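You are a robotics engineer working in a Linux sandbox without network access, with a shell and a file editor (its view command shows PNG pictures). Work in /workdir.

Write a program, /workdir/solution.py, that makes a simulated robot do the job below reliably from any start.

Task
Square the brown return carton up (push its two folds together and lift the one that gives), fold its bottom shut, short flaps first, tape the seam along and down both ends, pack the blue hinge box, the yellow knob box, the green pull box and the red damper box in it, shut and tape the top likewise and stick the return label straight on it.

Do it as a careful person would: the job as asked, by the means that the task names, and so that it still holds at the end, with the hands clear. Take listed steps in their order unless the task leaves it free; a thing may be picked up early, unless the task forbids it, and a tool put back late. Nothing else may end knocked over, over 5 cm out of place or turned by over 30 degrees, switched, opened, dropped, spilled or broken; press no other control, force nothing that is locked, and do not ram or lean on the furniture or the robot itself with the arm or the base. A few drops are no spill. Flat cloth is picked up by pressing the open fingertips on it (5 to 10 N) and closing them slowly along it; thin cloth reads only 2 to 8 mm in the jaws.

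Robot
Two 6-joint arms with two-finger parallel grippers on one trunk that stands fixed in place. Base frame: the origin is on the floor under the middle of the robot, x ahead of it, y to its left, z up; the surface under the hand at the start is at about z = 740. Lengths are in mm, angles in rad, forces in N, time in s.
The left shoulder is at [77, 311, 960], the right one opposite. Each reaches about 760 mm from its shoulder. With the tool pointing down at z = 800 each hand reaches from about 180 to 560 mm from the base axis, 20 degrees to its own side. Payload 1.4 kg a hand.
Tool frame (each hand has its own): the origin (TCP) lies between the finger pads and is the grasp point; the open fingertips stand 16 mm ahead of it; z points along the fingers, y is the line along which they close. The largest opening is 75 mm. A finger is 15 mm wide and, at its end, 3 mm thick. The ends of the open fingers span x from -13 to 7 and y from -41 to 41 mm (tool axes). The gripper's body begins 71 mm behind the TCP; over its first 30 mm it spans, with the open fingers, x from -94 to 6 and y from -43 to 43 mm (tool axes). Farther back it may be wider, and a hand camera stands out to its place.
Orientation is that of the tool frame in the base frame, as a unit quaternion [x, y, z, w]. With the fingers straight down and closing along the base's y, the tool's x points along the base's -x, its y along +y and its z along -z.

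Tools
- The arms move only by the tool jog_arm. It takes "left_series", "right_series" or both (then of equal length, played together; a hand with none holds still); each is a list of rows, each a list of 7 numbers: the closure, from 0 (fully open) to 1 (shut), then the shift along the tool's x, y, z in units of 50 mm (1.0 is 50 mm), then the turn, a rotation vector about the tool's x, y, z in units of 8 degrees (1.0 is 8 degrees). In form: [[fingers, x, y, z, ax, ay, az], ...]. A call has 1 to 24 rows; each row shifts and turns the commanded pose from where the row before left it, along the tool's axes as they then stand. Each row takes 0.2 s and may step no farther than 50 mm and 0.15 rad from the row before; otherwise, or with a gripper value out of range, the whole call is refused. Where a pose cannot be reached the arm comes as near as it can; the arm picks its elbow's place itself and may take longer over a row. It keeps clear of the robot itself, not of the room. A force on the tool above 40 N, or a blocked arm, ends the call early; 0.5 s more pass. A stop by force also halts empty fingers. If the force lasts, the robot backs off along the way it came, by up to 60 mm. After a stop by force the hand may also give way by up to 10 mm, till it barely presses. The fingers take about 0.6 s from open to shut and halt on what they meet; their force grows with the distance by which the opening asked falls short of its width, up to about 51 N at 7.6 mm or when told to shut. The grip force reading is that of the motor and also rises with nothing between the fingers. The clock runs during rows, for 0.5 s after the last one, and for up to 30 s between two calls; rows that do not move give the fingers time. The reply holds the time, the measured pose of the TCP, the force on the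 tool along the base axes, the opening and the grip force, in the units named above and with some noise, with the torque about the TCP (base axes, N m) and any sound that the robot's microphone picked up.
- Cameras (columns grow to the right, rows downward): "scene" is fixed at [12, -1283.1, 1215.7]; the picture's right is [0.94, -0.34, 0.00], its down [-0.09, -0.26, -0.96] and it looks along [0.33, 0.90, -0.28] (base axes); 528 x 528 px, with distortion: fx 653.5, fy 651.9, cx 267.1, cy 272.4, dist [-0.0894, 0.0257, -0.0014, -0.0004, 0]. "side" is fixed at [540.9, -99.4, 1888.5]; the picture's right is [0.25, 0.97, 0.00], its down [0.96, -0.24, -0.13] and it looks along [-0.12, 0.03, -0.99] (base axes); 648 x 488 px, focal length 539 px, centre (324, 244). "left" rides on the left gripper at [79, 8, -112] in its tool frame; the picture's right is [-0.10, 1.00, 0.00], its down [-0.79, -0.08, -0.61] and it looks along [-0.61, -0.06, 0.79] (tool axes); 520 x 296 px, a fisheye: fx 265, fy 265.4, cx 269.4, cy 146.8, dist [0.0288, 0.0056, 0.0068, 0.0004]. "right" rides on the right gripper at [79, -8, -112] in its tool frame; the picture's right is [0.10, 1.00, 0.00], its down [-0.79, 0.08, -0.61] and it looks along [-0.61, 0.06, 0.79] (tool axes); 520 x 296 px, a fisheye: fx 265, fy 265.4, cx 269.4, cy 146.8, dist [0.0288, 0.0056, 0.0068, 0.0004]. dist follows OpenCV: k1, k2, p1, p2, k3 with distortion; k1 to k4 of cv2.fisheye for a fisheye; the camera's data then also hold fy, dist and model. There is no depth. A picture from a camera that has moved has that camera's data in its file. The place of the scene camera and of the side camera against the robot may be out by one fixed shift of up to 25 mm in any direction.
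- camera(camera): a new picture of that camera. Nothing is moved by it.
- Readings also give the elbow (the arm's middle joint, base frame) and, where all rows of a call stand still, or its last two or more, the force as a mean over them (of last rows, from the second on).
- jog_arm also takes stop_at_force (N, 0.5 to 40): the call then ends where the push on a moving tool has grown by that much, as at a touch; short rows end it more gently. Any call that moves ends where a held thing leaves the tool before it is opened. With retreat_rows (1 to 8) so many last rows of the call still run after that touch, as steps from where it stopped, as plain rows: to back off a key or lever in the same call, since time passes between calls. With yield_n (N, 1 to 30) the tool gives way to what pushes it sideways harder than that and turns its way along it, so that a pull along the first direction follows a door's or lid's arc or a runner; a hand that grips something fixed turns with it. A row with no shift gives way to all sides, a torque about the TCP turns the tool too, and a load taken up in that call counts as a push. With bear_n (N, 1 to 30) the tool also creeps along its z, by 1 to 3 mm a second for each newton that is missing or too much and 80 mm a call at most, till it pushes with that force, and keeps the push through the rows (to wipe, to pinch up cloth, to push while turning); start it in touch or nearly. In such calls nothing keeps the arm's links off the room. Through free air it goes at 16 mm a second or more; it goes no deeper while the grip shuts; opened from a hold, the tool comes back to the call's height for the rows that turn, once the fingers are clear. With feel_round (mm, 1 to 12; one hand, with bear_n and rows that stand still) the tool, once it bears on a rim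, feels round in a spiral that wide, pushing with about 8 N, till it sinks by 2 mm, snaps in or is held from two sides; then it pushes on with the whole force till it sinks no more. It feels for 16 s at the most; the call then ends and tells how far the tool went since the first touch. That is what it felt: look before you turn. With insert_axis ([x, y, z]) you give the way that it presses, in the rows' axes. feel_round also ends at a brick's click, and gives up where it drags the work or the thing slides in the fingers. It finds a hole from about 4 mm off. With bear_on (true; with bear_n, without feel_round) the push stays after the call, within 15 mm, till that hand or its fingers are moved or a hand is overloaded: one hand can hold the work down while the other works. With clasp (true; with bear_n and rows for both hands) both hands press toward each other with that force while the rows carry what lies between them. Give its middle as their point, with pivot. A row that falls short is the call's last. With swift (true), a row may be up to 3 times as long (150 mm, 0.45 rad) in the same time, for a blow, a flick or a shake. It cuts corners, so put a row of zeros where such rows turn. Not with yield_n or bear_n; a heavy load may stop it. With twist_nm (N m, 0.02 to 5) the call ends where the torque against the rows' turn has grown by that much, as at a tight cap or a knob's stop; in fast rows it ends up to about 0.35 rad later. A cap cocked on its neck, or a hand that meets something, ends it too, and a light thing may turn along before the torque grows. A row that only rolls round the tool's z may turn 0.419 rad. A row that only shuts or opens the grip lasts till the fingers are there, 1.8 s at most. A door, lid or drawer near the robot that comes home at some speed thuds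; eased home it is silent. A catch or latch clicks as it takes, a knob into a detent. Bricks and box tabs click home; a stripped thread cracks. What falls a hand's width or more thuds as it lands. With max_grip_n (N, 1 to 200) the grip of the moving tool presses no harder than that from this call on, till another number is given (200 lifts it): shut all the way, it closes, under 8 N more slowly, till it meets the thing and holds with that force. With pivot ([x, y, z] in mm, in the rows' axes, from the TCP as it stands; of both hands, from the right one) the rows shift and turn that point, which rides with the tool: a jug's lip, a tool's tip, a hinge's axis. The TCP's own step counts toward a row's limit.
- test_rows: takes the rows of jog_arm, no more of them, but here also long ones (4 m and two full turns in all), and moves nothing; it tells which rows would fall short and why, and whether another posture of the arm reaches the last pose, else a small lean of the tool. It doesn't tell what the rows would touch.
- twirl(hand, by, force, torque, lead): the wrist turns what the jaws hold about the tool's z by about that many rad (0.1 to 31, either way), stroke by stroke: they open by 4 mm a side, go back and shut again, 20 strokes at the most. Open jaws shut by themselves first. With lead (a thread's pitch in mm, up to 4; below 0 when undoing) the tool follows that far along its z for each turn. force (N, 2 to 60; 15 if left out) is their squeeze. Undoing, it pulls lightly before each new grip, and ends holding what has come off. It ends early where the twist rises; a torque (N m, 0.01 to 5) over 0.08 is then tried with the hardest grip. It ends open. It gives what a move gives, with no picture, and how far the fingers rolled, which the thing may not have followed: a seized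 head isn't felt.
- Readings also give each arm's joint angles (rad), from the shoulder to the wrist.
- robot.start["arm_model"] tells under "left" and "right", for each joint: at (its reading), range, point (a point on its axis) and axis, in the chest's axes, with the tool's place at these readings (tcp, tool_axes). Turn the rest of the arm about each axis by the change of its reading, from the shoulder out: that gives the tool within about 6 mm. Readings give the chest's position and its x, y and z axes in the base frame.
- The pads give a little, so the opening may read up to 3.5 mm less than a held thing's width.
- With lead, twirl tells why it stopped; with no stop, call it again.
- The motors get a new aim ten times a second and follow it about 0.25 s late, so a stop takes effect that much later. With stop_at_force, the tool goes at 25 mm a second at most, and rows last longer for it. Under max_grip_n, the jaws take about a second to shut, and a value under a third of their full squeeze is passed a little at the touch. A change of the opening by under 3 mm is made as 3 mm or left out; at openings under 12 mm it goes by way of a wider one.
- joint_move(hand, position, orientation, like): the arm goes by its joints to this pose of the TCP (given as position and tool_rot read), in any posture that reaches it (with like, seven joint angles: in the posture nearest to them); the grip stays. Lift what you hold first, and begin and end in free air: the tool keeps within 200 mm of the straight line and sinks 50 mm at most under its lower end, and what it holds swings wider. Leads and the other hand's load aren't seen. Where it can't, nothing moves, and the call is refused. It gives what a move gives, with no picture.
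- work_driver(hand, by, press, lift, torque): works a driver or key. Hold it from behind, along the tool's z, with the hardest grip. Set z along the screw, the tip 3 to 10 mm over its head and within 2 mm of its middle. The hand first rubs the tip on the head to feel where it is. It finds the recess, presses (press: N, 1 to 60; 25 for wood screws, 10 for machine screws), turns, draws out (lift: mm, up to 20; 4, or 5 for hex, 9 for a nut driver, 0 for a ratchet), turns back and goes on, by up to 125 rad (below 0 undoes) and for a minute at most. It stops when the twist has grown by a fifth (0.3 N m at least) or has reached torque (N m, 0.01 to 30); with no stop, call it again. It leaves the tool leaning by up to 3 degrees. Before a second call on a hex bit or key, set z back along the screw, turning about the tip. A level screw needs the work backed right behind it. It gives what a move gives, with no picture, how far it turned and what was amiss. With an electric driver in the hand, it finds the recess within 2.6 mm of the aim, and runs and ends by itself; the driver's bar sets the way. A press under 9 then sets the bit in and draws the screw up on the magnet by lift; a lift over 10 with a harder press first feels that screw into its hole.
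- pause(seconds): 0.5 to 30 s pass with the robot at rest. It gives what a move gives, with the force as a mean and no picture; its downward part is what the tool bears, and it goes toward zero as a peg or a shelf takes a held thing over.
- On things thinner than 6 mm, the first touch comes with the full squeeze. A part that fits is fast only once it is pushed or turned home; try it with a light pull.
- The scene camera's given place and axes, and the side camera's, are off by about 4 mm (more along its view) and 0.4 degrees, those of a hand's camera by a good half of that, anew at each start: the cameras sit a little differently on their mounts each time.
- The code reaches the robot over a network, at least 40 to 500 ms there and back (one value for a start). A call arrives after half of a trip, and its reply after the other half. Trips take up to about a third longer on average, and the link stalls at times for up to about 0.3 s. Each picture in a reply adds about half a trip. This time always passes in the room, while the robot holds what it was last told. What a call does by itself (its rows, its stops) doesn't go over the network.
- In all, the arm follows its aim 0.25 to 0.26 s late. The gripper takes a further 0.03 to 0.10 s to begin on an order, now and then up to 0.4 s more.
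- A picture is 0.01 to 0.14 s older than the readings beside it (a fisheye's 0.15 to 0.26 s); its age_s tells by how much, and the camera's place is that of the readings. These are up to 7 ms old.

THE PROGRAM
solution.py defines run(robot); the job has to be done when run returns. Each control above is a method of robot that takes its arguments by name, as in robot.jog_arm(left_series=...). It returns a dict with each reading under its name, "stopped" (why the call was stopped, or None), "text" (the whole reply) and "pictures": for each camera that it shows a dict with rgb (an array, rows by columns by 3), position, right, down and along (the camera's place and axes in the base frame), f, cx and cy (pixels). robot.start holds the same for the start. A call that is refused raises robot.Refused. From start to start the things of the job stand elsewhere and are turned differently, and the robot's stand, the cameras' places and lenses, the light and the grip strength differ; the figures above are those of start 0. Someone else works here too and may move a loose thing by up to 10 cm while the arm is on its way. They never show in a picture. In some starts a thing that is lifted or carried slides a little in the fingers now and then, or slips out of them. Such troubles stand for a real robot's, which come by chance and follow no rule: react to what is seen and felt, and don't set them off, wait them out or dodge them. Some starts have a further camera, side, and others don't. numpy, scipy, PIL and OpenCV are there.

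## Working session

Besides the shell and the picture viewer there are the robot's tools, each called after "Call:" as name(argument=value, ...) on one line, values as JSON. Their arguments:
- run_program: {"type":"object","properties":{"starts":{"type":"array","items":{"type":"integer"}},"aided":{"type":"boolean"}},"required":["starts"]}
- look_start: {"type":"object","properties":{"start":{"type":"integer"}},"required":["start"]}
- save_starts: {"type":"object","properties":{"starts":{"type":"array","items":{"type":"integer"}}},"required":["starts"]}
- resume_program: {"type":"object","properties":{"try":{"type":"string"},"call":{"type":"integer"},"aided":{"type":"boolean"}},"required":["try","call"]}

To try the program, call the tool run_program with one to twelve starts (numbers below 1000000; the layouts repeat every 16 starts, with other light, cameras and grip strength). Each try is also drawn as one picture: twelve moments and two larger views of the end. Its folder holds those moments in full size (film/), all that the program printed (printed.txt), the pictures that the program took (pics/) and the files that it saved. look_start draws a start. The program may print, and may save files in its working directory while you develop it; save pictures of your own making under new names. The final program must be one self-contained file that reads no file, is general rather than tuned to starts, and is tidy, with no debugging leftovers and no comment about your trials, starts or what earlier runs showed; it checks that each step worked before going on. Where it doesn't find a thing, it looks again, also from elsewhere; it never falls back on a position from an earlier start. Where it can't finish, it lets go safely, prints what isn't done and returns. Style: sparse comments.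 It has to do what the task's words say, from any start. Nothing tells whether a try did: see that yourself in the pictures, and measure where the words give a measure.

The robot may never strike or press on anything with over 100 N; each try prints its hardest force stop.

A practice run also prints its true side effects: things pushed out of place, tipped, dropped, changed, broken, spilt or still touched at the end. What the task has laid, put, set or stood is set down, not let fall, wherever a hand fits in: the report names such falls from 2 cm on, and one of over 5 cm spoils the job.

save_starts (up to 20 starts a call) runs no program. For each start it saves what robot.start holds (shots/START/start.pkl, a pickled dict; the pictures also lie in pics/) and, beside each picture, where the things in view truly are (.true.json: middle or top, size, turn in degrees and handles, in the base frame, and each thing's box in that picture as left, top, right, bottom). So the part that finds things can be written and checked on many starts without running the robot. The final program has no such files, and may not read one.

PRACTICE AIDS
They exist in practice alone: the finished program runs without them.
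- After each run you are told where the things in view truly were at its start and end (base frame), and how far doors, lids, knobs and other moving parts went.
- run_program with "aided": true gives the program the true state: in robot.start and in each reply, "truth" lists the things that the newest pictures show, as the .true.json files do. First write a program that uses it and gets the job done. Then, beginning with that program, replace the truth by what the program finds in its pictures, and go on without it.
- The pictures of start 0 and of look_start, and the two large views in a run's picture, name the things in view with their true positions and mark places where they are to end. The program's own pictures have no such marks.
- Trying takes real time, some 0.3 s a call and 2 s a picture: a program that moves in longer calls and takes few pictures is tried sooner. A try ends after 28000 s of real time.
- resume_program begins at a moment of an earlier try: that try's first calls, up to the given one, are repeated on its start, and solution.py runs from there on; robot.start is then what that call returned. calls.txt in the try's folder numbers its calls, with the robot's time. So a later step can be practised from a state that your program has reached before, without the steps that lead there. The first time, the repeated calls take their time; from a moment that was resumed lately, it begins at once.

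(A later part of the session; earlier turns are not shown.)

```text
truly, at the start (base frame, mm): brown return carton middle [430.0, 133.0, 742.0], turned -94.0 degrees; blue hinge box middle [457.0, 318.0, 759.0], turned 5.0 degrees; brown return carton inside top [386.0, 137.0, 818.0], turned -94.0 degrees; yellow knob box middle [555.0, 435.0, 759.0], turned 135.0 degrees; green pull box middle [685.0, 58.0, 755.0], turned -119.0 degrees; red damper box middle [673.0, 280.0, 754.0], turned -76.0 degrees; return label middle [547.0, -405.0, 815.0], turned -90.0 degrees; label feeder middle [573.0, -404.0, 777.0], turned -90.0 degrees; red tape gun middle [545.0, -205.0, 769.0], turned 24.0 degrees; brown return carton right bottom flap middle [331.0, -45.0, 744.0], turned to -0.0 degrees (shut 90.0, open 0.0); brown return carton right wall middle [416.0, -51.0, 744.0], turned to 2.0 degrees (shut 90.0, open 0.0); brown return carton back bottom flap middle [330.0, -9.0, 751.0], turned to 0.0 degrees (shut 90.0, open 0.0)
truly, at the end (base frame, mm): brown return carton middle [518.0, 20.0, 792.0], turned -90.0 degrees; blue hinge box middle [477.0, 33.0, 765.0], turned -89.0 degrees; brown return carton inside top [441.0, 19.0, 748.0], turned -90.0 degrees; yellow knob box middle [482.0, 29.0, 803.0], turned -89.0 degrees; green pull box middle [409.0, 32.0, 762.0], turned 90.0 degrees; red damper box middle [410.0, 31.0, 791.0], turned 91.0 degrees; return label middle [408.0, 19.0, 845.0], turned 0.0 degrees; label feeder middle [572.0, -405.0, 777.0], turned -90.0 degrees; brown return carton left wall middle [440.0, 131.0, 792.0], turned to 89.6 degrees (shut 90.0, open 0.0); brown return carton left top flap middle [441.0, 93.0, 839.0], turned to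 89.9 degrees (shut 90.0, open 0.0); red tape gun middle [540.0, -209.0, 769.0], turned 24.0 degrees; brown return carton right wall middle [442.0, -93.0, 792.0], turned to 89.6 degrees (shut 90.0, open 0.0)
truly, parts that move: brown return carton right bottom flap turns from 90 (shut) to 0 (open) degrees: -0 at the start, -0 to 154.4 on the way, 89.9 at the end; brown return carton right wall turns from 90 (shut) to 0 (open) degrees: 2 at the start, 2 to 134.2 on the way, 89.6 at the end; brown return carton back bottom flap turns from 90 (shut) to 0 (open) degrees: 0 at the start, -9.2 to 90.7 on the way, 90 at the end; brown return carton left bottom flap turns from 90 (shut) to 0 (open) degrees: 0 at the start, 0 to 154.4 on the way, 89.7 at the end; brown return carton front bottom flap turns from 90 (shut) to 0 (open) degrees: 0 at the start, -1 to 90.8 on the way, 90 at the end; brown return carton left wall turns from 90 (shut) to 0 (open) degrees: 2 at the start, 2 to 134.2 on the way, 89.6 at the end; brown return carton left top flap turns from 90 (shut) to 0 (open) degrees: 0 at the start, -4.4 to 100.8 on the way, 89.9 at the end; brown return carton front top flap turns from 90 (shut) to 0 (open) degrees: 0 at the start, -8.7 to 90.3 on the way, 90.2 at the end
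The carton is packed, taped and labelled.

start 93: the program ran to its end; ended at 2007 s after 1241 calls; force stops 0; side effects: none; picture: runs/122_start93/film.png
truly, at the start (base frame, mm): brown return carton middle [371.0, 115.0, 742.0], turned -94.0 degrees; blue hinge box middle [349.0, 321.0, 759.0], turned 55.0 degrees; brown return carton inside top [326.0, 119.0, 818.0], turned -94.0 degrees; yellow knob box middle [324.0, 516.0, 759.0], turned -161.0 degrees; green pull box middle [555.0, 361.0, 755.0], turned 11.0 degrees; red damper box middle [472.0, 525.0, 754.0], turned 67.0 degrees; return label middle [551.0, -436.0, 815.0], turned -65.0 degrees; brown return carton back bottom flap middle [271.0, -27.0, 751.0], turned to 0.0 degrees (shut 90.0, open 0.0); brown return carton back wall middle [359.0, -34.0, 751.0], turned to 178.0 degrees (shut 90.0, open 0.0); brown return carton front bottom flap middle [282.0, 122.0, 742.0], turned to 0.0 degrees (shut 90.0, open 0.0); brown return carton left bottom flap middle [289.0, 157.0, 748.0], turned to 0.0 degrees (shut 90.0, open 0.0); brown return carton back top flap middle [448.0, -41.0, 751.0], turned to 0.0 degrees (shut 90.0, open 0.0); brown return carton left wall middle [373.0, 150.0, 748.0], turned to 2.0 degrees (shut 90.0, open 0.0); brown return carton front top flap middle [459.0, 109.0, 742.0], turned to 0.0 degrees (shut 90.0, open 0.0); brown return carton left top flap middle [458.0, 144.0, 748.0], turned to 0.0 degrees (shut 90.0, open 0.0); red tape gun middle [502.0, -266.0, 769.0], turned -4.0 degrees
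truly, at the end (base frame, mm): brown return carton middle [519.0, -18.0, 792.0], turned -90.0 degrees; blue hinge box middle [480.0, -4.0, 765.0], turned -91.0 degrees; yellow knob box middle [485.0, -5.0, 803.0], turned 90.0 degrees; green pull box middle [407.0, -5.0, 762.0], turned -90.0 degrees; red damper box middle [410.0, -3.0, 791.0], turned -90.0 degrees; return label middle [407.0, -17.0, 845.0], turned -1.0 degrees; label feeder middle [575.0, -425.0, 777.0], turned -65.0 degrees; red tape gun middle [501.0, -264.0, 769.0], turned -3.0 degrees; brown return carton right wall middle [442.0, -129.0, 792.0], turned to 90.5 degrees (shut 90.0, open 0.0); brown return carton right top flap middle [442.0, -91.0, 837.0], turned to 93.7 degrees (shut 90.0, open 0.0); brown return carton left wall middle [442.0, 95.0, 792.0], turned to 90.5 degrees (shut 90.0, open 0.0)
truly, parts that move: brown return carton back bottom flap turns from 90 (shut) to 0 (open) degrees: 0 at the start, -10.3 to 90.5 on the way, 90 at the end; brown return carton back wall turns from 90 (shut) to 0 (open) degrees: 178 at the start, 45.2 to 178 on the way, 89.5 at the end; brown return carton front bottom flap turns from 90 (shut) to 0 (open) degrees: 0 at the start, -0.9 to 90.6 on the way, 90 at the end; brown return carton left bottom flap turns from 90 (shut) to 0 (open) degrees: 0 at the start, 0 to 154.1 on the way, 89.7 at the end; brown return carton back top flap turns from 90 (shut) to 0 (open) degrees: 0 at the start, -1 to 90.3 on the way, 90.2 at the end; brown return carton left wall turns from 90 (shut) to 0 (open) degrees: 2 at the start, 2 to 134.8 on the way, 90.5 at the end; brown return carton front top flap turns from 90 (shut) to 0 (open) degrees: 0 at the start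, -8.8 to 90.4 on the way, 90.2 at the end; brown return carton left top flap turns from 90 (shut) to 0 (open) degrees: 0 at the start, -2.2 to 100.8 on the way, 89.9 at the end
The carton is packed, taped and labelled.

start 94: the program ran to its end; ended at 2446 s after 1259 calls; force stops 0; side effects: none; picture: runs/122_start94/film.png
truly, at the start (base frame, mm): blue hinge box middle [371.0, 365.0, 759.0], turned -2.0 degrees; brown return carton inside top [416.0, 110.0, 818.0], turned -102.0 degrees; yellow knob box middle [491.0, 294.0, 759.0], turned 118.0 degrees; green pull box middle [617.0, 329.0, 755.0], turned -30.0 degrees; red damper box middle [679.0, 219.0, 754.0], turned 100.0 degrees; return label middle [680.0, -436.0, 815.0], turned -89.0 degrees; brown return carton back bottom flap middle [342.0, -27.0, 751.0], turned to 0.0 degrees (shut 90.0, open 0.0); brown return carton right bottom flap middle [339.0, -62.0, 744.0], turned to -0.0 degrees (shut 90.0, open 0.0); brown return carton back wall middle [429.0, -45.0, 751.0], turned to 178.0 degrees (shut 90.0, open 0.0); brown return carton right wall middle [422.0, -80.0, 744.0], turned to 2.0 degrees (shut 90.0, open 0.0); brown return carton front bottom flap middle [373.0, 120.0, 742.0], turned to 0.0 degrees (shut 90.0, open 0.0); brown return carton left bottom flap middle [384.0, 153.0, 748.0], turned to 0.0 degrees (shut 90.0, open 0.0); brown return carton back top flap middle [516.0, -64.0, 751.0], turned to 0.0 degrees (shut 90.0, open 0.0); brown return carton right top flap middle [505.0, -97.0, 744.0], turned to -0.0 degrees (shut 90.0, open 0.0); brown return carton left wall middle [467.0, 136.0, 748.0], turned to 2.0 degrees (shut 90.0, open 0.0);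 brown return carton front top flap middle [547.0, 83.0, 742.0], turned to 0.0 degrees (shut 90.0, open 0.0)
truly, at the end (base frame, mm): brown return carton middle [516.0, -22.0, 792.0], turned -91.0 degrees; blue hinge box middle [477.0, -10.0, 766.0], turned -93.0 degrees; brown return carton inside top [439.0, -20.0, 748.0], turned -91.0 degrees; yellow knob box middle [485.0, -7.0, 804.0], turned -95.0 degrees; green pull box middle [404.0, -9.0, 762.0], turned -91.0 degrees; red damper box middle [411.0, -6.0, 791.0], turned -92.0 degrees; return label middle [405.0, -26.0, 845.0], turned -3.0 degrees; red tape gun middle [509.0, -266.0, 769.0], turned 4.0 degrees; brown return carton right wall middle [436.0, -133.0, 792.0], turned to 89.1 degrees (shut 90.0, open 0.0); brown return carton right top flap middle [437.0, -95.0, 837.0], turned to 94.0 degrees (shut 90.0, open 0.0); brown return carton left wall middle [442.0, 91.0, 792.0], turned to 89.1 degrees (shut 90.0, open 0.0)
truly, parts that move: brown return carton back bottom flap turns from 90 (shut) to 0 (open) degrees: 0 at the start, -10 to 90.8 on the way, 90 at the end; brown return carton right bottom flap turns from 90 (shut) to 0 (open) degrees: -0 at the start, -0 to 153.8 on the way, 89.7 at the end; brown return carton back wall turns from 90 (shut) to 0 (open) degrees: 178 at the start, 46.8 to 178 on the way, 90.9 at the end; brown return carton right wall turns from 90 (shut) to 0 (open) degrees: 2 at the start, 2 to 133.2 on the way, 89.1 at the end; brown return carton front bottom flap turns from 90 (shut) to 0 (open) degrees: 0 at the start, -0.8 to 90.8 on the way, 90 at the end; brown return carton left bottom flap turns from 90 (shut) to 0 (open) degrees: 0 at the start, 0 to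 154.2 on the way, 89.7 at the end; brown return carton back top flap turns from 90 (shut) to 0 (open) degrees: 0 at the start, -0.1 to 90.3 on the way, 90.2 at the end; brown return carton right top flap turns from 90 (shut) to 0 (open) degrees: -0 at the start, -1.2 to 154.7 on the way, 94 at the end
The carton is packed, taped and labelled.

start 95: the program ran to its end; ended at 2520 s after 1427 calls; force stops 0; side effects: none; picture: runs/122_start95/film.png
truly, at the start (base frame, mm): brown return carton middle [440.0, 160.0, 742.0], turned -90.0 degrees; blue hinge box middle [363.0, 513.0, 759.0], turned -101.0 degrees; brown return carton inside top [395.0, 160.0, 818.0], turned -90.0 degrees; yellow knob box middle [456.0, 558.0, 759.0], turned 101.0 degrees; green pull box middle [642.0, 350.0, 755.0], turned -172.0 degrees; red damper box middle [511.0, 418.0, 754.0], turned 86.0 degrees; return label middle [525.0, -355.0, 815.0], turned -90.0 degrees; brown return carton back bottom flap middle [351.0, 10.0, 751.0], turned to 0.0 degrees (shut 90.0, open 0.0); brown return carton right bottom flap middle [355.0, -25.0, 744.0], turned to -0.0 degrees (shut 90.0, open 0.0); brown return carton left bottom flap middle [355.0, 195.0, 748.0], turned to 0.0 degrees (shut 90.0, open 0.0); brown return carton front bottom flap middle [351.0, 160.0, 742.0], turned to 0.0 degrees (shut 90.0, open 0.0); brown return carton back wall middle [440.0, 10.0, 751.0], turned to 178.0 degrees (shut 90.0, open 0.0); brown return carton left wall middle [440.0, 195.0, 748.0], turned to 2.0 degrees (shut 90.0, open 0.0); brown return carton back top flap middle [529.0, 10.0, 751.0], turned to 0.0 degrees (shut 90.0, open 0.0); brown return carton left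 top flap middle [525.0, 195.0, 748.0], turned to 0.0 degrees (shut 90.0, open 0.0); red tape gun middle [474.0, -206.0, 769.0], turned 10.0 degrees
truly, at the end (base frame, mm): brown return carton middle [524.0, 40.0, 792.0], turned -90.0 degrees; blue hinge box middle [486.0, 52.0, 766.0], turned 90.0 degrees; brown return carton inside top [447.0, 40.0, 748.0], turned -90.0 degrees; yellow knob box middle [497.0, 57.0, 804.0], turned -91.0 degrees; green pull box middle [413.0, 51.0, 762.0], turned 90.0 degrees; red damper box middle [418.0, 56.0, 791.0], turned -91.0 degrees; return label middle [415.0, 41.0, 845.0], turned -1.0 degrees; label feeder middle [551.0, -355.0, 777.0], turned -90.0 degrees; red tape gun middle [469.0, -208.0, 769.0], turned 11.0 degrees; brown return carton left wall middle [447.0, 153.0, 792.0], turned to 90.7 degrees (shut 90.0, open 0.0); brown return carton left top flap middle [447.0, 115.0, 839.0], turned to 89.9 degrees (shut 90.0, open 0.0); brown return carton left bottom flap middle [447.0, 115.0, 745.0], turned to 89.7 degrees (shut 90.0, open 0.0)
truly, parts that move: brown return carton back bottom flap turns from 90 (shut) to 0 (open) degrees: 0 at the start, -10.5 to 90.6 on the way, 90 at the end; brown return carton right bottom flap turns from 90 (shut) to 0 (open) degrees: -0 at the start, -0 to 153.9 on the way, 89.7 at the end; brown return carton left bottom flap turns from 90 (shut) to 0 (open) degrees: 0 at the start, 0 to 154.4 on the way, 89.7 at the end; brown return carton front bottom flap turns from 90 (shut) to 0 (open) degrees: 0 at the start, -1.1 to 90.6 on the way, 90 at the end; brown return carton back wall turns from 90 (shut) to 0 (open) degrees: 178 at the start, 45 to 178 on the way, 89.3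 at the end; brown return carton left wall turns from 90 (shut) to 0 (open) degrees: 2 at the start, 2 to 135 on the way, 90.7 at the end; brown return carton back top flap turns from 90 (shut) to 0 (open) degrees: 0 at the start, -0.4 to 90.3 on the way, 90.2 at the end; brown return carton left top flap turns from 90 (shut) to 0 (open) degrees: 0 at the start, -1.4 to 101 on the way, 89.9 at the end
The carton is packed, taped and labelled.

start 96: the program ran to its end; ended at 2458 s after 1333 calls; force stops 0; side effects: none; picture: runs/122_start96/film.png
truly, at the start (base frame, mm): brown return carton middle [417.0, -74.0, 742.0], turned -14.0 degrees; blue hinge box middle [365.0, 320.0, 759.0], turned 141.0 degrees; brown return carton inside top [406.0, -117.0, 818.0], turned -14.0 degrees; yellow knob box middle [632.0, 295.0, 759.0], turned -140.0 degrees; green pull box middle [611.0, 143.0, 755.0], turned -161.0 degrees; red damper box middle [434.0, 185.0, 754.0], turned -39.0 degrees; return label middle [471.0, -536.0, 815.0], turned -78.0 degrees; label feeder middle [496.0, -530.0, 777.0], turned -78.0 degrees; red tape gun middle [468.0, -315.0, 769.0], turned -12.0 degrees; brown return carton left bottom flap middle [362.0, -148.0, 748.0], turned to 0.0 degrees (shut 90.0, open 0.0); brown return carton front bottom flap middle [395.0, -160.0, 742.0], turned to 0.0 degrees (shut 90.0, open 0.0); brown return carton back bottom flap middle [540.0, -197.0, 751.0], turned to 0.0 degrees (shut 90.0, open 0.0)
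truly, at the end (base frame, mm): brown return carton middle [514.0, -16.0, 792.0], turned -90.0 degrees; blue hinge box middle [470.0, -3.0, 766.0], turned 89.0 degrees; brown return carton inside top [437.0, -16.0, 748.0], turned -90.0 degrees; yellow knob box middle [482.0, -3.0, 804.0], turned 89.0 degrees; green pull box middle [402.0, -4.0, 762.0], turned 90.0 degrees; red damper box middle [404.0, -3.0, 791.0], turned -91.0 degrees; return label middle [402.0, -18.0, 845.0], turned -2.0 degrees; label feeder middle [496.0, -530.0, 777.0], turned -77.0 degrees; red tape gun middle [463.0, -313.0, 769.0], turned -12.0 degrees; brown return carton right wall middle [436.0, -128.0, 792.0], turned to 89.6 degrees (shut 90.0, open 0.0); brown return carton right top flap middle [436.0, -90.0, 836.0], turned to 94.3 degrees (shut 90.0, open 0.0); brown return carton left wall middle [437.0, 96.0, 792.0], turned to 89.6 degrees (shut 90.0, open 0.0)
truly, parts that move: brown return carton left bottom flap turns from 90 (shut) to 0 (open) degrees: 0 at the start, 0 to 154.2 on the way, 89.7 at the end; brown return carton front bottom flap turns from 90 (shut) to 0 (open) degrees: 0 at the start, -1.3 to 90.8 on the way, 90 at the end; brown return carton back bottom flap turns from 90 (shut) to 0 (open) degrees: 0 at the start, -10.3 to 90.7 on the way, 90 at the end; brown return carton left top flap turns from 90 (shut) to 0 (open) degrees: 0 at the start, -2.9 to 101 on the way, 89.9 at the end; brown return carton front top flap turns from 90 (shut) to 0 (open) degrees: 0 at the start, -6.9 to 90.4 on the way, 90.2 at the end; brown return carton back top flap turns from 90 (shut) to 0 (open) degrees: 0 at the start, -1.5 to 90.3 on the way, 90.2 at the end; brown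 return carton right top flap turns from 90 (shut) to 0 (open) degrees: -0 at the start, -1.4 to 155.1 on the way, 94.3 at the end; brown return carton left wall turns from 90 (shut) to 0 (open) degrees: 2 at the start, 2 to 134.5 on the way, 89.6 at the end
The carton is packed, taped and labelled.

start 97: the program ran to its end; ended at 1104 s after 609 calls; force stops 0; side effects: none; picture: runs/122_start97/film.png
truly, at the start (base frame, mm): blue hinge box middle [502.0, 345.0, 759.0], turned 64.0 degrees; brown return carton inside top [464.0, 156.0, 818.0], turned -93.0 degrees; yellow knob box middle [750.0, 413.0, 759.0], turned 97.0 degrees; green pull box middle [523.0, 512.0, 755.0], turned -48.0 degrees; red damper box middle [682.0, 186.0, 754.0], turned 134.0 degrees; return label middle [572.0, -398.0, 815.0], turned -61.0 degrees; brown return carton back bottom flap middle [413.0, 9.0, 751.0], turned to 0.0 degrees (shut 90.0, open 0.0); brown return carton right bottom flap middle [416.0, -27.0, 744.0], turned to -0.0 degrees (shut 90.0, open 0.0); brown return carton front bottom flap middle [420.0, 158.0, 742.0], turned to 0.0 degrees (shut 90.0, open 0.0); brown return carton back wall middle [502.0, 5.0, 751.0], turned to 178.0 degrees (shut 90.0, open 0.0); brown return carton right wall middle [501.0, -31.0, 744.0], turned to 2.0 degrees (shut 90.0, open 0.0); brown return carton left bottom flap middle [425.0, 193.0, 748.0], turned to 0.0 degrees (shut 90.0, open 0.0); brown return carton left wall middle [510.0, 189.0, 748.0], turned to 2.0 degrees (shut 90.0, open 0.0); brown return carton right top flap middle [585.0, -34.0, 744.0], turned to -0.0 degrees (shut 90.0, open 0.0); brown return carton back top flap middle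 [591.0, 1.0, 751.0], turned to 0.0 degrees (shut 90.0, open 0.0); red tape gun middle [567.0, -196.0, 769.0], turned 2.0 degrees
truly, at the end (base frame, mm): brown return carton middle [425.0, -138.0, 866.0], turned -4.0 degrees; blue hinge box middle [502.0, 345.0, 759.0], turned 64.0 degrees; brown return carton inside top [431.0, -61.0, 911.0], turned -4.0 degrees; yellow knob box middle [750.0, 413.0, 759.0], turned 97.0 degrees; green pull box middle [523.0, 512.0, 755.0], turned -48.0 degrees; red damper box middle [697.0, 188.0, 754.0], turned 120.0 degrees; return label middle [572.0, -398.0, 815.0], turned -61.0 degrees; brown return carton front bottom flap middle [425.0, -138.0, 955.0], turned to -0.9 degrees (shut 90.0, open 0.0); label feeder middle [595.0, -386.0, 777.0], turned -61.0 degrees; brown return carton left bottom flap middle [367.0, -73.0, 951.0], turned to 1.0 degrees (shut 90.0, open 0.0); brown return carton front top flap middle [425.0, -138.0, 778.0], turned to 0.3 degrees (shut 90.0, open 0.0); brown return carton left wall middle [366.0, -73.0, 866.0], turned to 50.1 degrees (shut 90.0, open 0.0); brown return carton left top flap middle [366.0, -73.0, 782.0], turned to -0.0 degrees (shut 90.0, open 0.0)
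truly, parts that move: brown return carton back bottom flap turns from 90 (shut) to 0 (open) degrees: 0 at the start, -9.8 to 7.2 on the way, 0.9 at the end; brown return carton right bottom flap turns from 90 (shut) to 0 (open) degrees: -0 at the start, -0.1 to 5.2 on the way, 0.8 at the end; brown return carton front bottom flap turns from 90 (shut) to 0 (open) degrees: 0 at the start, -1.1 to 1.3 on the way, -0.9 at the end; brown return carton back wall turns from 90 (shut) to 0 (open) degrees: 178 at the start, 45 to 178 on the way, 129.9 at the end; brown return carton right wall turns from 90 (shut) to 0 (open) degrees: 2 at the start, 2 to 135 on the way, 50.1 at the end; brown return carton left bottom flap turns from 90 (shut) to 0 (open) degrees: 0 at the start, 0 to 1.3 on the way, 1 at the end; brown return carton left wall turns from 90 (shut) to 0 (open) degrees: 2 at the start, 2 to 135 on the way, 50.1 at the end; brown return carton right top flap turns from 90 (shut) to 0 (open) degrees: -0 at the start, -0 to -0 on the way, 0 at the end
Stopped: a place is out of the right arm's reach. Not done: fold the bottom short flaps, fold the bottom long flaps, tape the bottom, lay the boxes ready, tip the carton over, stand it on its bottom, pack the blue box, pack the yellow box, pack the green box, pack the red box, fold the top short flaps, fold the top long flaps, tape the top, slide the carton aside, put the tape gun back, stick the label on, take the hands away.

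start 98: the program ran to its end; ended at 2158 s after 1292 calls; force stops 0; side effects: none; picture: runs/122_start98/film.png
truly, at the start (base frame, mm): brown return carton middle [481.0, 154.0, 742.0], turned -81.0 degrees; blue hinge box middle [693.0, 468.0, 759.0], turned -124.0 degrees; brown return carton inside top [437.0, 148.0, 818.0], turned -81.0 degrees; yellow knob box middle [566.0, 566.0, 759.0], turned 174.0 degrees; green pull box middle [677.0, 343.0, 755.0], turned -7.0 degrees; red damper box middle [432.0, 487.0, 754.0], turned 161.0 degrees; return label middle [706.0, -369.0, 815.0], turned -103.0 degrees; brown return carton back bottom flap middle [416.0, -7.0, 751.0], turned to 0.0 degrees (shut 90.0, open 0.0); brown return carton right bottom flap middle [425.0, -41.0, 744.0], turned to -0.0 degrees (shut 90.0, open 0.0); brown return carton front bottom flap middle [393.0, 141.0, 742.0], turned to 0.0 degrees (shut 90.0, open 0.0); brown return carton left bottom flap middle [391.0, 176.0, 748.0], turned to 0.0 degrees (shut 90.0, open 0.0); brown return carton back wall middle [503.0, 6.0, 751.0], turned to 178.0 degrees (shut 90.0, open 0.0); brown return carton right wall middle [509.0, -29.0, 744.0], turned to 2.0 degrees (shut 90.0, open 0.0); brown return carton left wall middle [475.0, 189.0, 748.0], turned to 2.0 degrees (shut 90.0, open 0.0); brown return carton back top flap middle [591.0, 20.0, 751.0], turned to 0.0 degrees (shut 90.0, open 0.0); brown return carton right top flap middle [593.0, -16.0, 744.0], turned to -0.0 degrees (shut 90.0, open 0.0)
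truly, at the end (base frame, mm): brown return carton middle [511.0, -22.0, 792.0], turned -91.0 degrees; blue hinge box middle [473.0, -8.0, 766.0], turned 88.0 degrees; brown return carton inside top [435.0, -20.0, 748.0], turned -91.0 degrees; yellow knob box middle [483.0, -6.0, 804.0], turned 89.0 degrees; green pull box middle [405.0, -11.0, 762.0], turned -92.0 degrees; red damper box middle [405.0, -7.0, 791.0], turned 89.0 degrees; return label middle [396.0, -22.0, 845.0], turned -1.0 degrees; brown return carton right wall middle [432.0, -133.0, 792.0], turned to 89.1 degrees (shut 90.0, open 0.0); brown return carton right top flap middle [432.0, -95.0, 837.0], turned to 93.7 degrees (shut 90.0, open 0.0); brown return carton left wall middle [437.0, 91.0, 792.0], turned to 89.1 degrees (shut 90.0, open 0.0)
truly, parts that move: brown return carton back bottom flap turns from 90 (shut) to 0 (open) degrees: 0 at the start, -8.1 to 90.7 on the way, 90 at the end; brown return carton right bottom flap turns from 90 (shut) to 0 (open) degrees: -0 at the start, -0.1 to 153.1 on the way, 89.7 at the end; brown return carton front bottom flap turns from 90 (shut) to 0 (open) degrees: 0 at the start, -0.9 to 90.8 on the way, 90 at the end; brown return carton left bottom flap turns from 90 (shut) to 0 (open) degrees: 0 at the start, 0 to 154.3 on the way, 89.7 at the end; brown return carton back wall turns from 90 (shut) to 0 (open) degrees: 178 at the start, 46.2 to 178 on the way, 90.9 at the end; brown return carton right wall turns from 90 (shut) to 0 (open) degrees: 2 at the start, 2 to 133.8 on the way, 89.1 at the end; brown return carton left wall turns from 90 (shut) to 0 (open) degrees: 2 at the start, 2 to 133.8 on the way, 89.1 at the end; brown return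 carton back top flap turns from 90 (shut) to 0 (open) degrees: 0 at the start, -1.4 to 90.3 on the way, 90.2 at the end
The carton is packed, taped and labelled.

start 99: the program ran to its end; ended at 2445 s after 1272 calls; force stops 0; side effects: none; picture: runs/122_start99/film.png
truly, at the start (base frame, mm): brown return carton middle [490.0, 210.0, 742.0], turned -90.0 degrees; blue hinge box middle [374.0, 375.0, 759.0], turned 23.0 degrees; brown return carton inside top [445.0, 210.0, 818.0], turned -90.0 degrees; yellow knob box middle [459.0, 564.0, 759.0], turned 80.0 degrees; green pull box middle [540.0, 372.0, 755.0], turned -173.0 degrees; red damper box middle [612.0, 566.0, 754.0], turned 46.0 degrees; return label middle [575.0, -305.0, 815.0], turned -90.0 degrees; brown return carton back bottom flap middle [401.0, 60.0, 751.0], turned to 0.0 degrees (shut 90.0, open 0.0); brown return carton right bottom flap middle [405.0, 25.0, 744.0], turned to -0.0 degrees (shut 90.0, open 0.0); brown return carton back wall middle [490.0, 60.0, 751.0], turned to 178.0 degrees (shut 90.0, open 0.0); brown return carton front bottom flap middle [401.0, 210.0, 742.0], turned to 0.0 degrees (shut 90.0, open 0.0); brown return carton left bottom flap middle [405.0, 245.0, 748.0], turned to 0.0 degrees (shut 90.0, open 0.0); red tape gun middle [524.0, -156.0, 769.0], turned 10.0 degrees; brown return carton back top flap middle [579.0, 60.0, 751.0], turned to 0.0 degrees (shut 90.0, open 0.0); brown return carton left wall middle [490.0, 245.0, 748.0], turned to 2.0 degrees (shut 90.0, open 0.0); brown return carton front top flap middle [579.0, 210.0, 742.0], turned to 0.0 degrees (shut 90.0, open 0.0)
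truly, at the end (base frame, mm): brown return carton middle [515.0, 81.0, 792.0], turned -90.0 degrees; blue hinge box middle [476.0, 93.0, 766.0], turned -91.0 degrees; yellow knob box middle [483.0, 97.0, 804.0], turned -92.0 degrees; green pull box middle [404.0, 94.0, 762.0], turned 90.0 degrees; red damper box middle [407.0, 94.0, 791.0], turned -90.0 degrees; return label middle [408.0, 82.0, 845.0], turned -2.0 degrees; brown return carton left wall middle [439.0, 194.0, 792.0], turned to 90.6 degrees (shut 90.0, open 0.0); brown return carton left top flap middle [438.0, 156.0, 839.0], turned to 89.9 degrees (shut 90.0, open 0.0); label feeder middle [601.0, -305.0, 777.0], turned -90.0 degrees; brown return carton left bottom flap middle [438.0, 156.0, 745.0], turned to 89.7 degrees (shut 90.0, open 0.0); brown return carton back top flap middle [400.0, 83.0, 843.0], turned to 90.2 degrees (shut 90.0, open 0.0); brown return carton back wall middle [362.0, 83.0, 792.0], turned to 89.4 degrees (shut 90.0, open 0.0)
truly, parts that move: brown return carton back bottom flap turns from 90 (shut) to 0 (open) degrees: 0 at the start, -9.2 to 90.6 on the way, 90 at the end; brown return carton right bottom flap turns from 90 (shut) to 0 (open) degrees: -0 at the start, -0 to 154.9 on the way, 89.7 at the end; brown return carton back wall turns from 90 (shut) to 0 (open) degrees: 178 at the start, 45.2 to 178 on the way, 89.4 at the end; brown return carton front bottom flap turns from 90 (shut) to 0 (open) degrees: 0 at the start, -1 to 90.7 on the way, 90 at the end; brown return carton left bottom flap turns from 90 (shut) to 0 (open) degrees: 0 at the start, -0.1 to 154.6 on the way, 89.7 at the end; brown return carton back top flap turns from 90 (shut) to 0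 (open) degrees: 0 at the start, -0.9 to 90.3 on the way, 90.2 at the end; brown return carton left wall turns from 90 (shut) to 0 (open) degrees: 2 at the start, 2 to 134.8 on the way, 90.6 at the end; brown return carton front top flap turns from 90 (shut) to 0 (open) degrees: 0 at the start, -9.1 to 90.3 on the way, 90.2 at the end
The carton is packed, taped and labelled.

start 100: the program ran to its end; ended at 4711 s after 2365 calls; force stops 4, the hardest at 42 N; side effects: none; picture: runs/122_start100/film.png
truly, at the start (base frame, mm): brown return carton middle [378.0, 206.0, 742.0], turned -94.0 degrees; blue hinge box middle [480.0, 389.0, 759.0], turned -168.0 degrees; brown return carton inside top [334.0, 209.0, 818.0], turned -94.0 degrees; yellow knob box middle [427.0, 554.0, 759.0], turned 103.0 degrees; green pull box middle [358.0, 419.0, 755.0], turned -71.0 degrees; red damper box middle [560.0, 535.0, 754.0], turned -128.0 degrees; return label middle [431.0, -327.0, 815.0], turned -81.0 degrees; brown return carton back bottom flap middle [280.0, 62.0, 751.0], turned to 0.0 degrees (shut 90.0, open 0.0); brown return carton right bottom flap middle [281.0, 27.0, 744.0], turned to -0.0 degrees (shut 90.0, open 0.0); brown return carton back wall middle [369.0, 56.0, 751.0], turned to 178.0 degrees (shut 90.0, open 0.0); brown return carton right wall middle [366.0, 21.0, 744.0], turned to 2.0 degrees (shut 90.0, open 0.0); brown return carton right top flap middle [451.0, 16.0, 744.0], turned to -0.0 degrees (shut 90.0, open 0.0); brown return carton back top flap middle [457.0, 51.0, 751.0], turned to 0.0 degrees (shut 90.0, open 0.0); brown return carton front bottom flap middle [290.0, 212.0, 742.0], turned to 0.0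 degrees (shut 90.0, open 0.0); brown return carton left bottom flap middle [296.0, 247.0, 748.0], turned to 0.0 degrees (shut 90.0, open 0.0); brown return carton left wall middle [381.0, 241.0, 748.0], turned to 2.0 degrees (shut 90.0, open 0.0)
truly, at the end (base frame, mm): brown return carton middle [478.0, -71.0, 792.0], turned -79.0 degrees; blue hinge box middle [440.0, -63.0, 765.0], turned 98.0 degrees; yellow knob box middle [447.0, -57.0, 803.0], turned -78.0 degrees; green pull box middle [368.0, -74.0, 762.0], turned 102.0 degrees; red damper box middle [367.0, -71.0, 791.0], turned 102.0 degrees; return label middle [431.0, -327.0, 815.0], turned -81.0 degrees; red tape gun middle [280.0, -355.0, 769.0], turned -91.0 degrees; label feeder middle [456.0, -323.0, 777.0], turned -81.0 degrees; brown return carton right wall middle [423.0, -195.0, 792.0], turned to 90.4 degrees (shut 90.0, open 0.0); brown return carton right top flap middle [417.0, -158.0, 837.0], turned to 93.1 degrees (shut 90.0, open 0.0); brown return carton back top flap middle [364.0, -92.0, 843.0], turned to 90.2 degrees (shut 90.0, open 0.0); brown return carton back wall middle [327.0, -99.0, 792.0], turned to 89.6 degrees (shut 90.0, open 0.0); brown return carton front top flap middle [441.0, -79.0, 843.0], turned to 90.3 degrees (shut 90.0, open 0.0); brown return carton back bottom flap middle [364.0, -92.0, 742.0], turned to 90.0 degrees (shut 90.0, open 0.0)
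truly, parts that move: brown return carton back bottom flap turns from 90 (shut) to 0 (open) degrees: 0 at the start, -8.4 to 90.6 on the way, 90 at the end; brown return carton right bottom flap turns from 90 (shut) to 0 (open) degrees: -0 at the start, -0.1 to 154.5 on the way, 89.7 at the end; brown return carton back wall turns from 90 (shut) to 0 (open) degrees: 178 at the start, 45 to 178 on the way, 89.6 at the end; brown return carton right wall turns from 90 (shut) to 0 (open) degrees: 2 at the start, 2 to 135 on the way, 90.4 at the end; brown return carton right top flap turns from 90 (shut) to 0 (open) degrees: -0 at the start, -0 to 154.2 on the way, 93.1 at the end; brown return carton back top flap turns from 90 (shut) to 0 (open) degrees: 0 at the start, -1.4 to 90.5 on the way, 90.2 at the end; brown return carton front bottom flap turns from 90 (shut) to 0 (open) degrees: 0 at the start, -1 to 90.5 on the way, 90 at the end; brown return carton left bottom flap turns from 90 (shut) to 0 (open) degrees: 0 at the start, 0 to 154.3 on the way, 89.7 at the end
Stopped: no room or reach to hold the carton. Not done: tape the top, slide the carton aside, put the tape gun back, stick the label on, take the hands away.
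```

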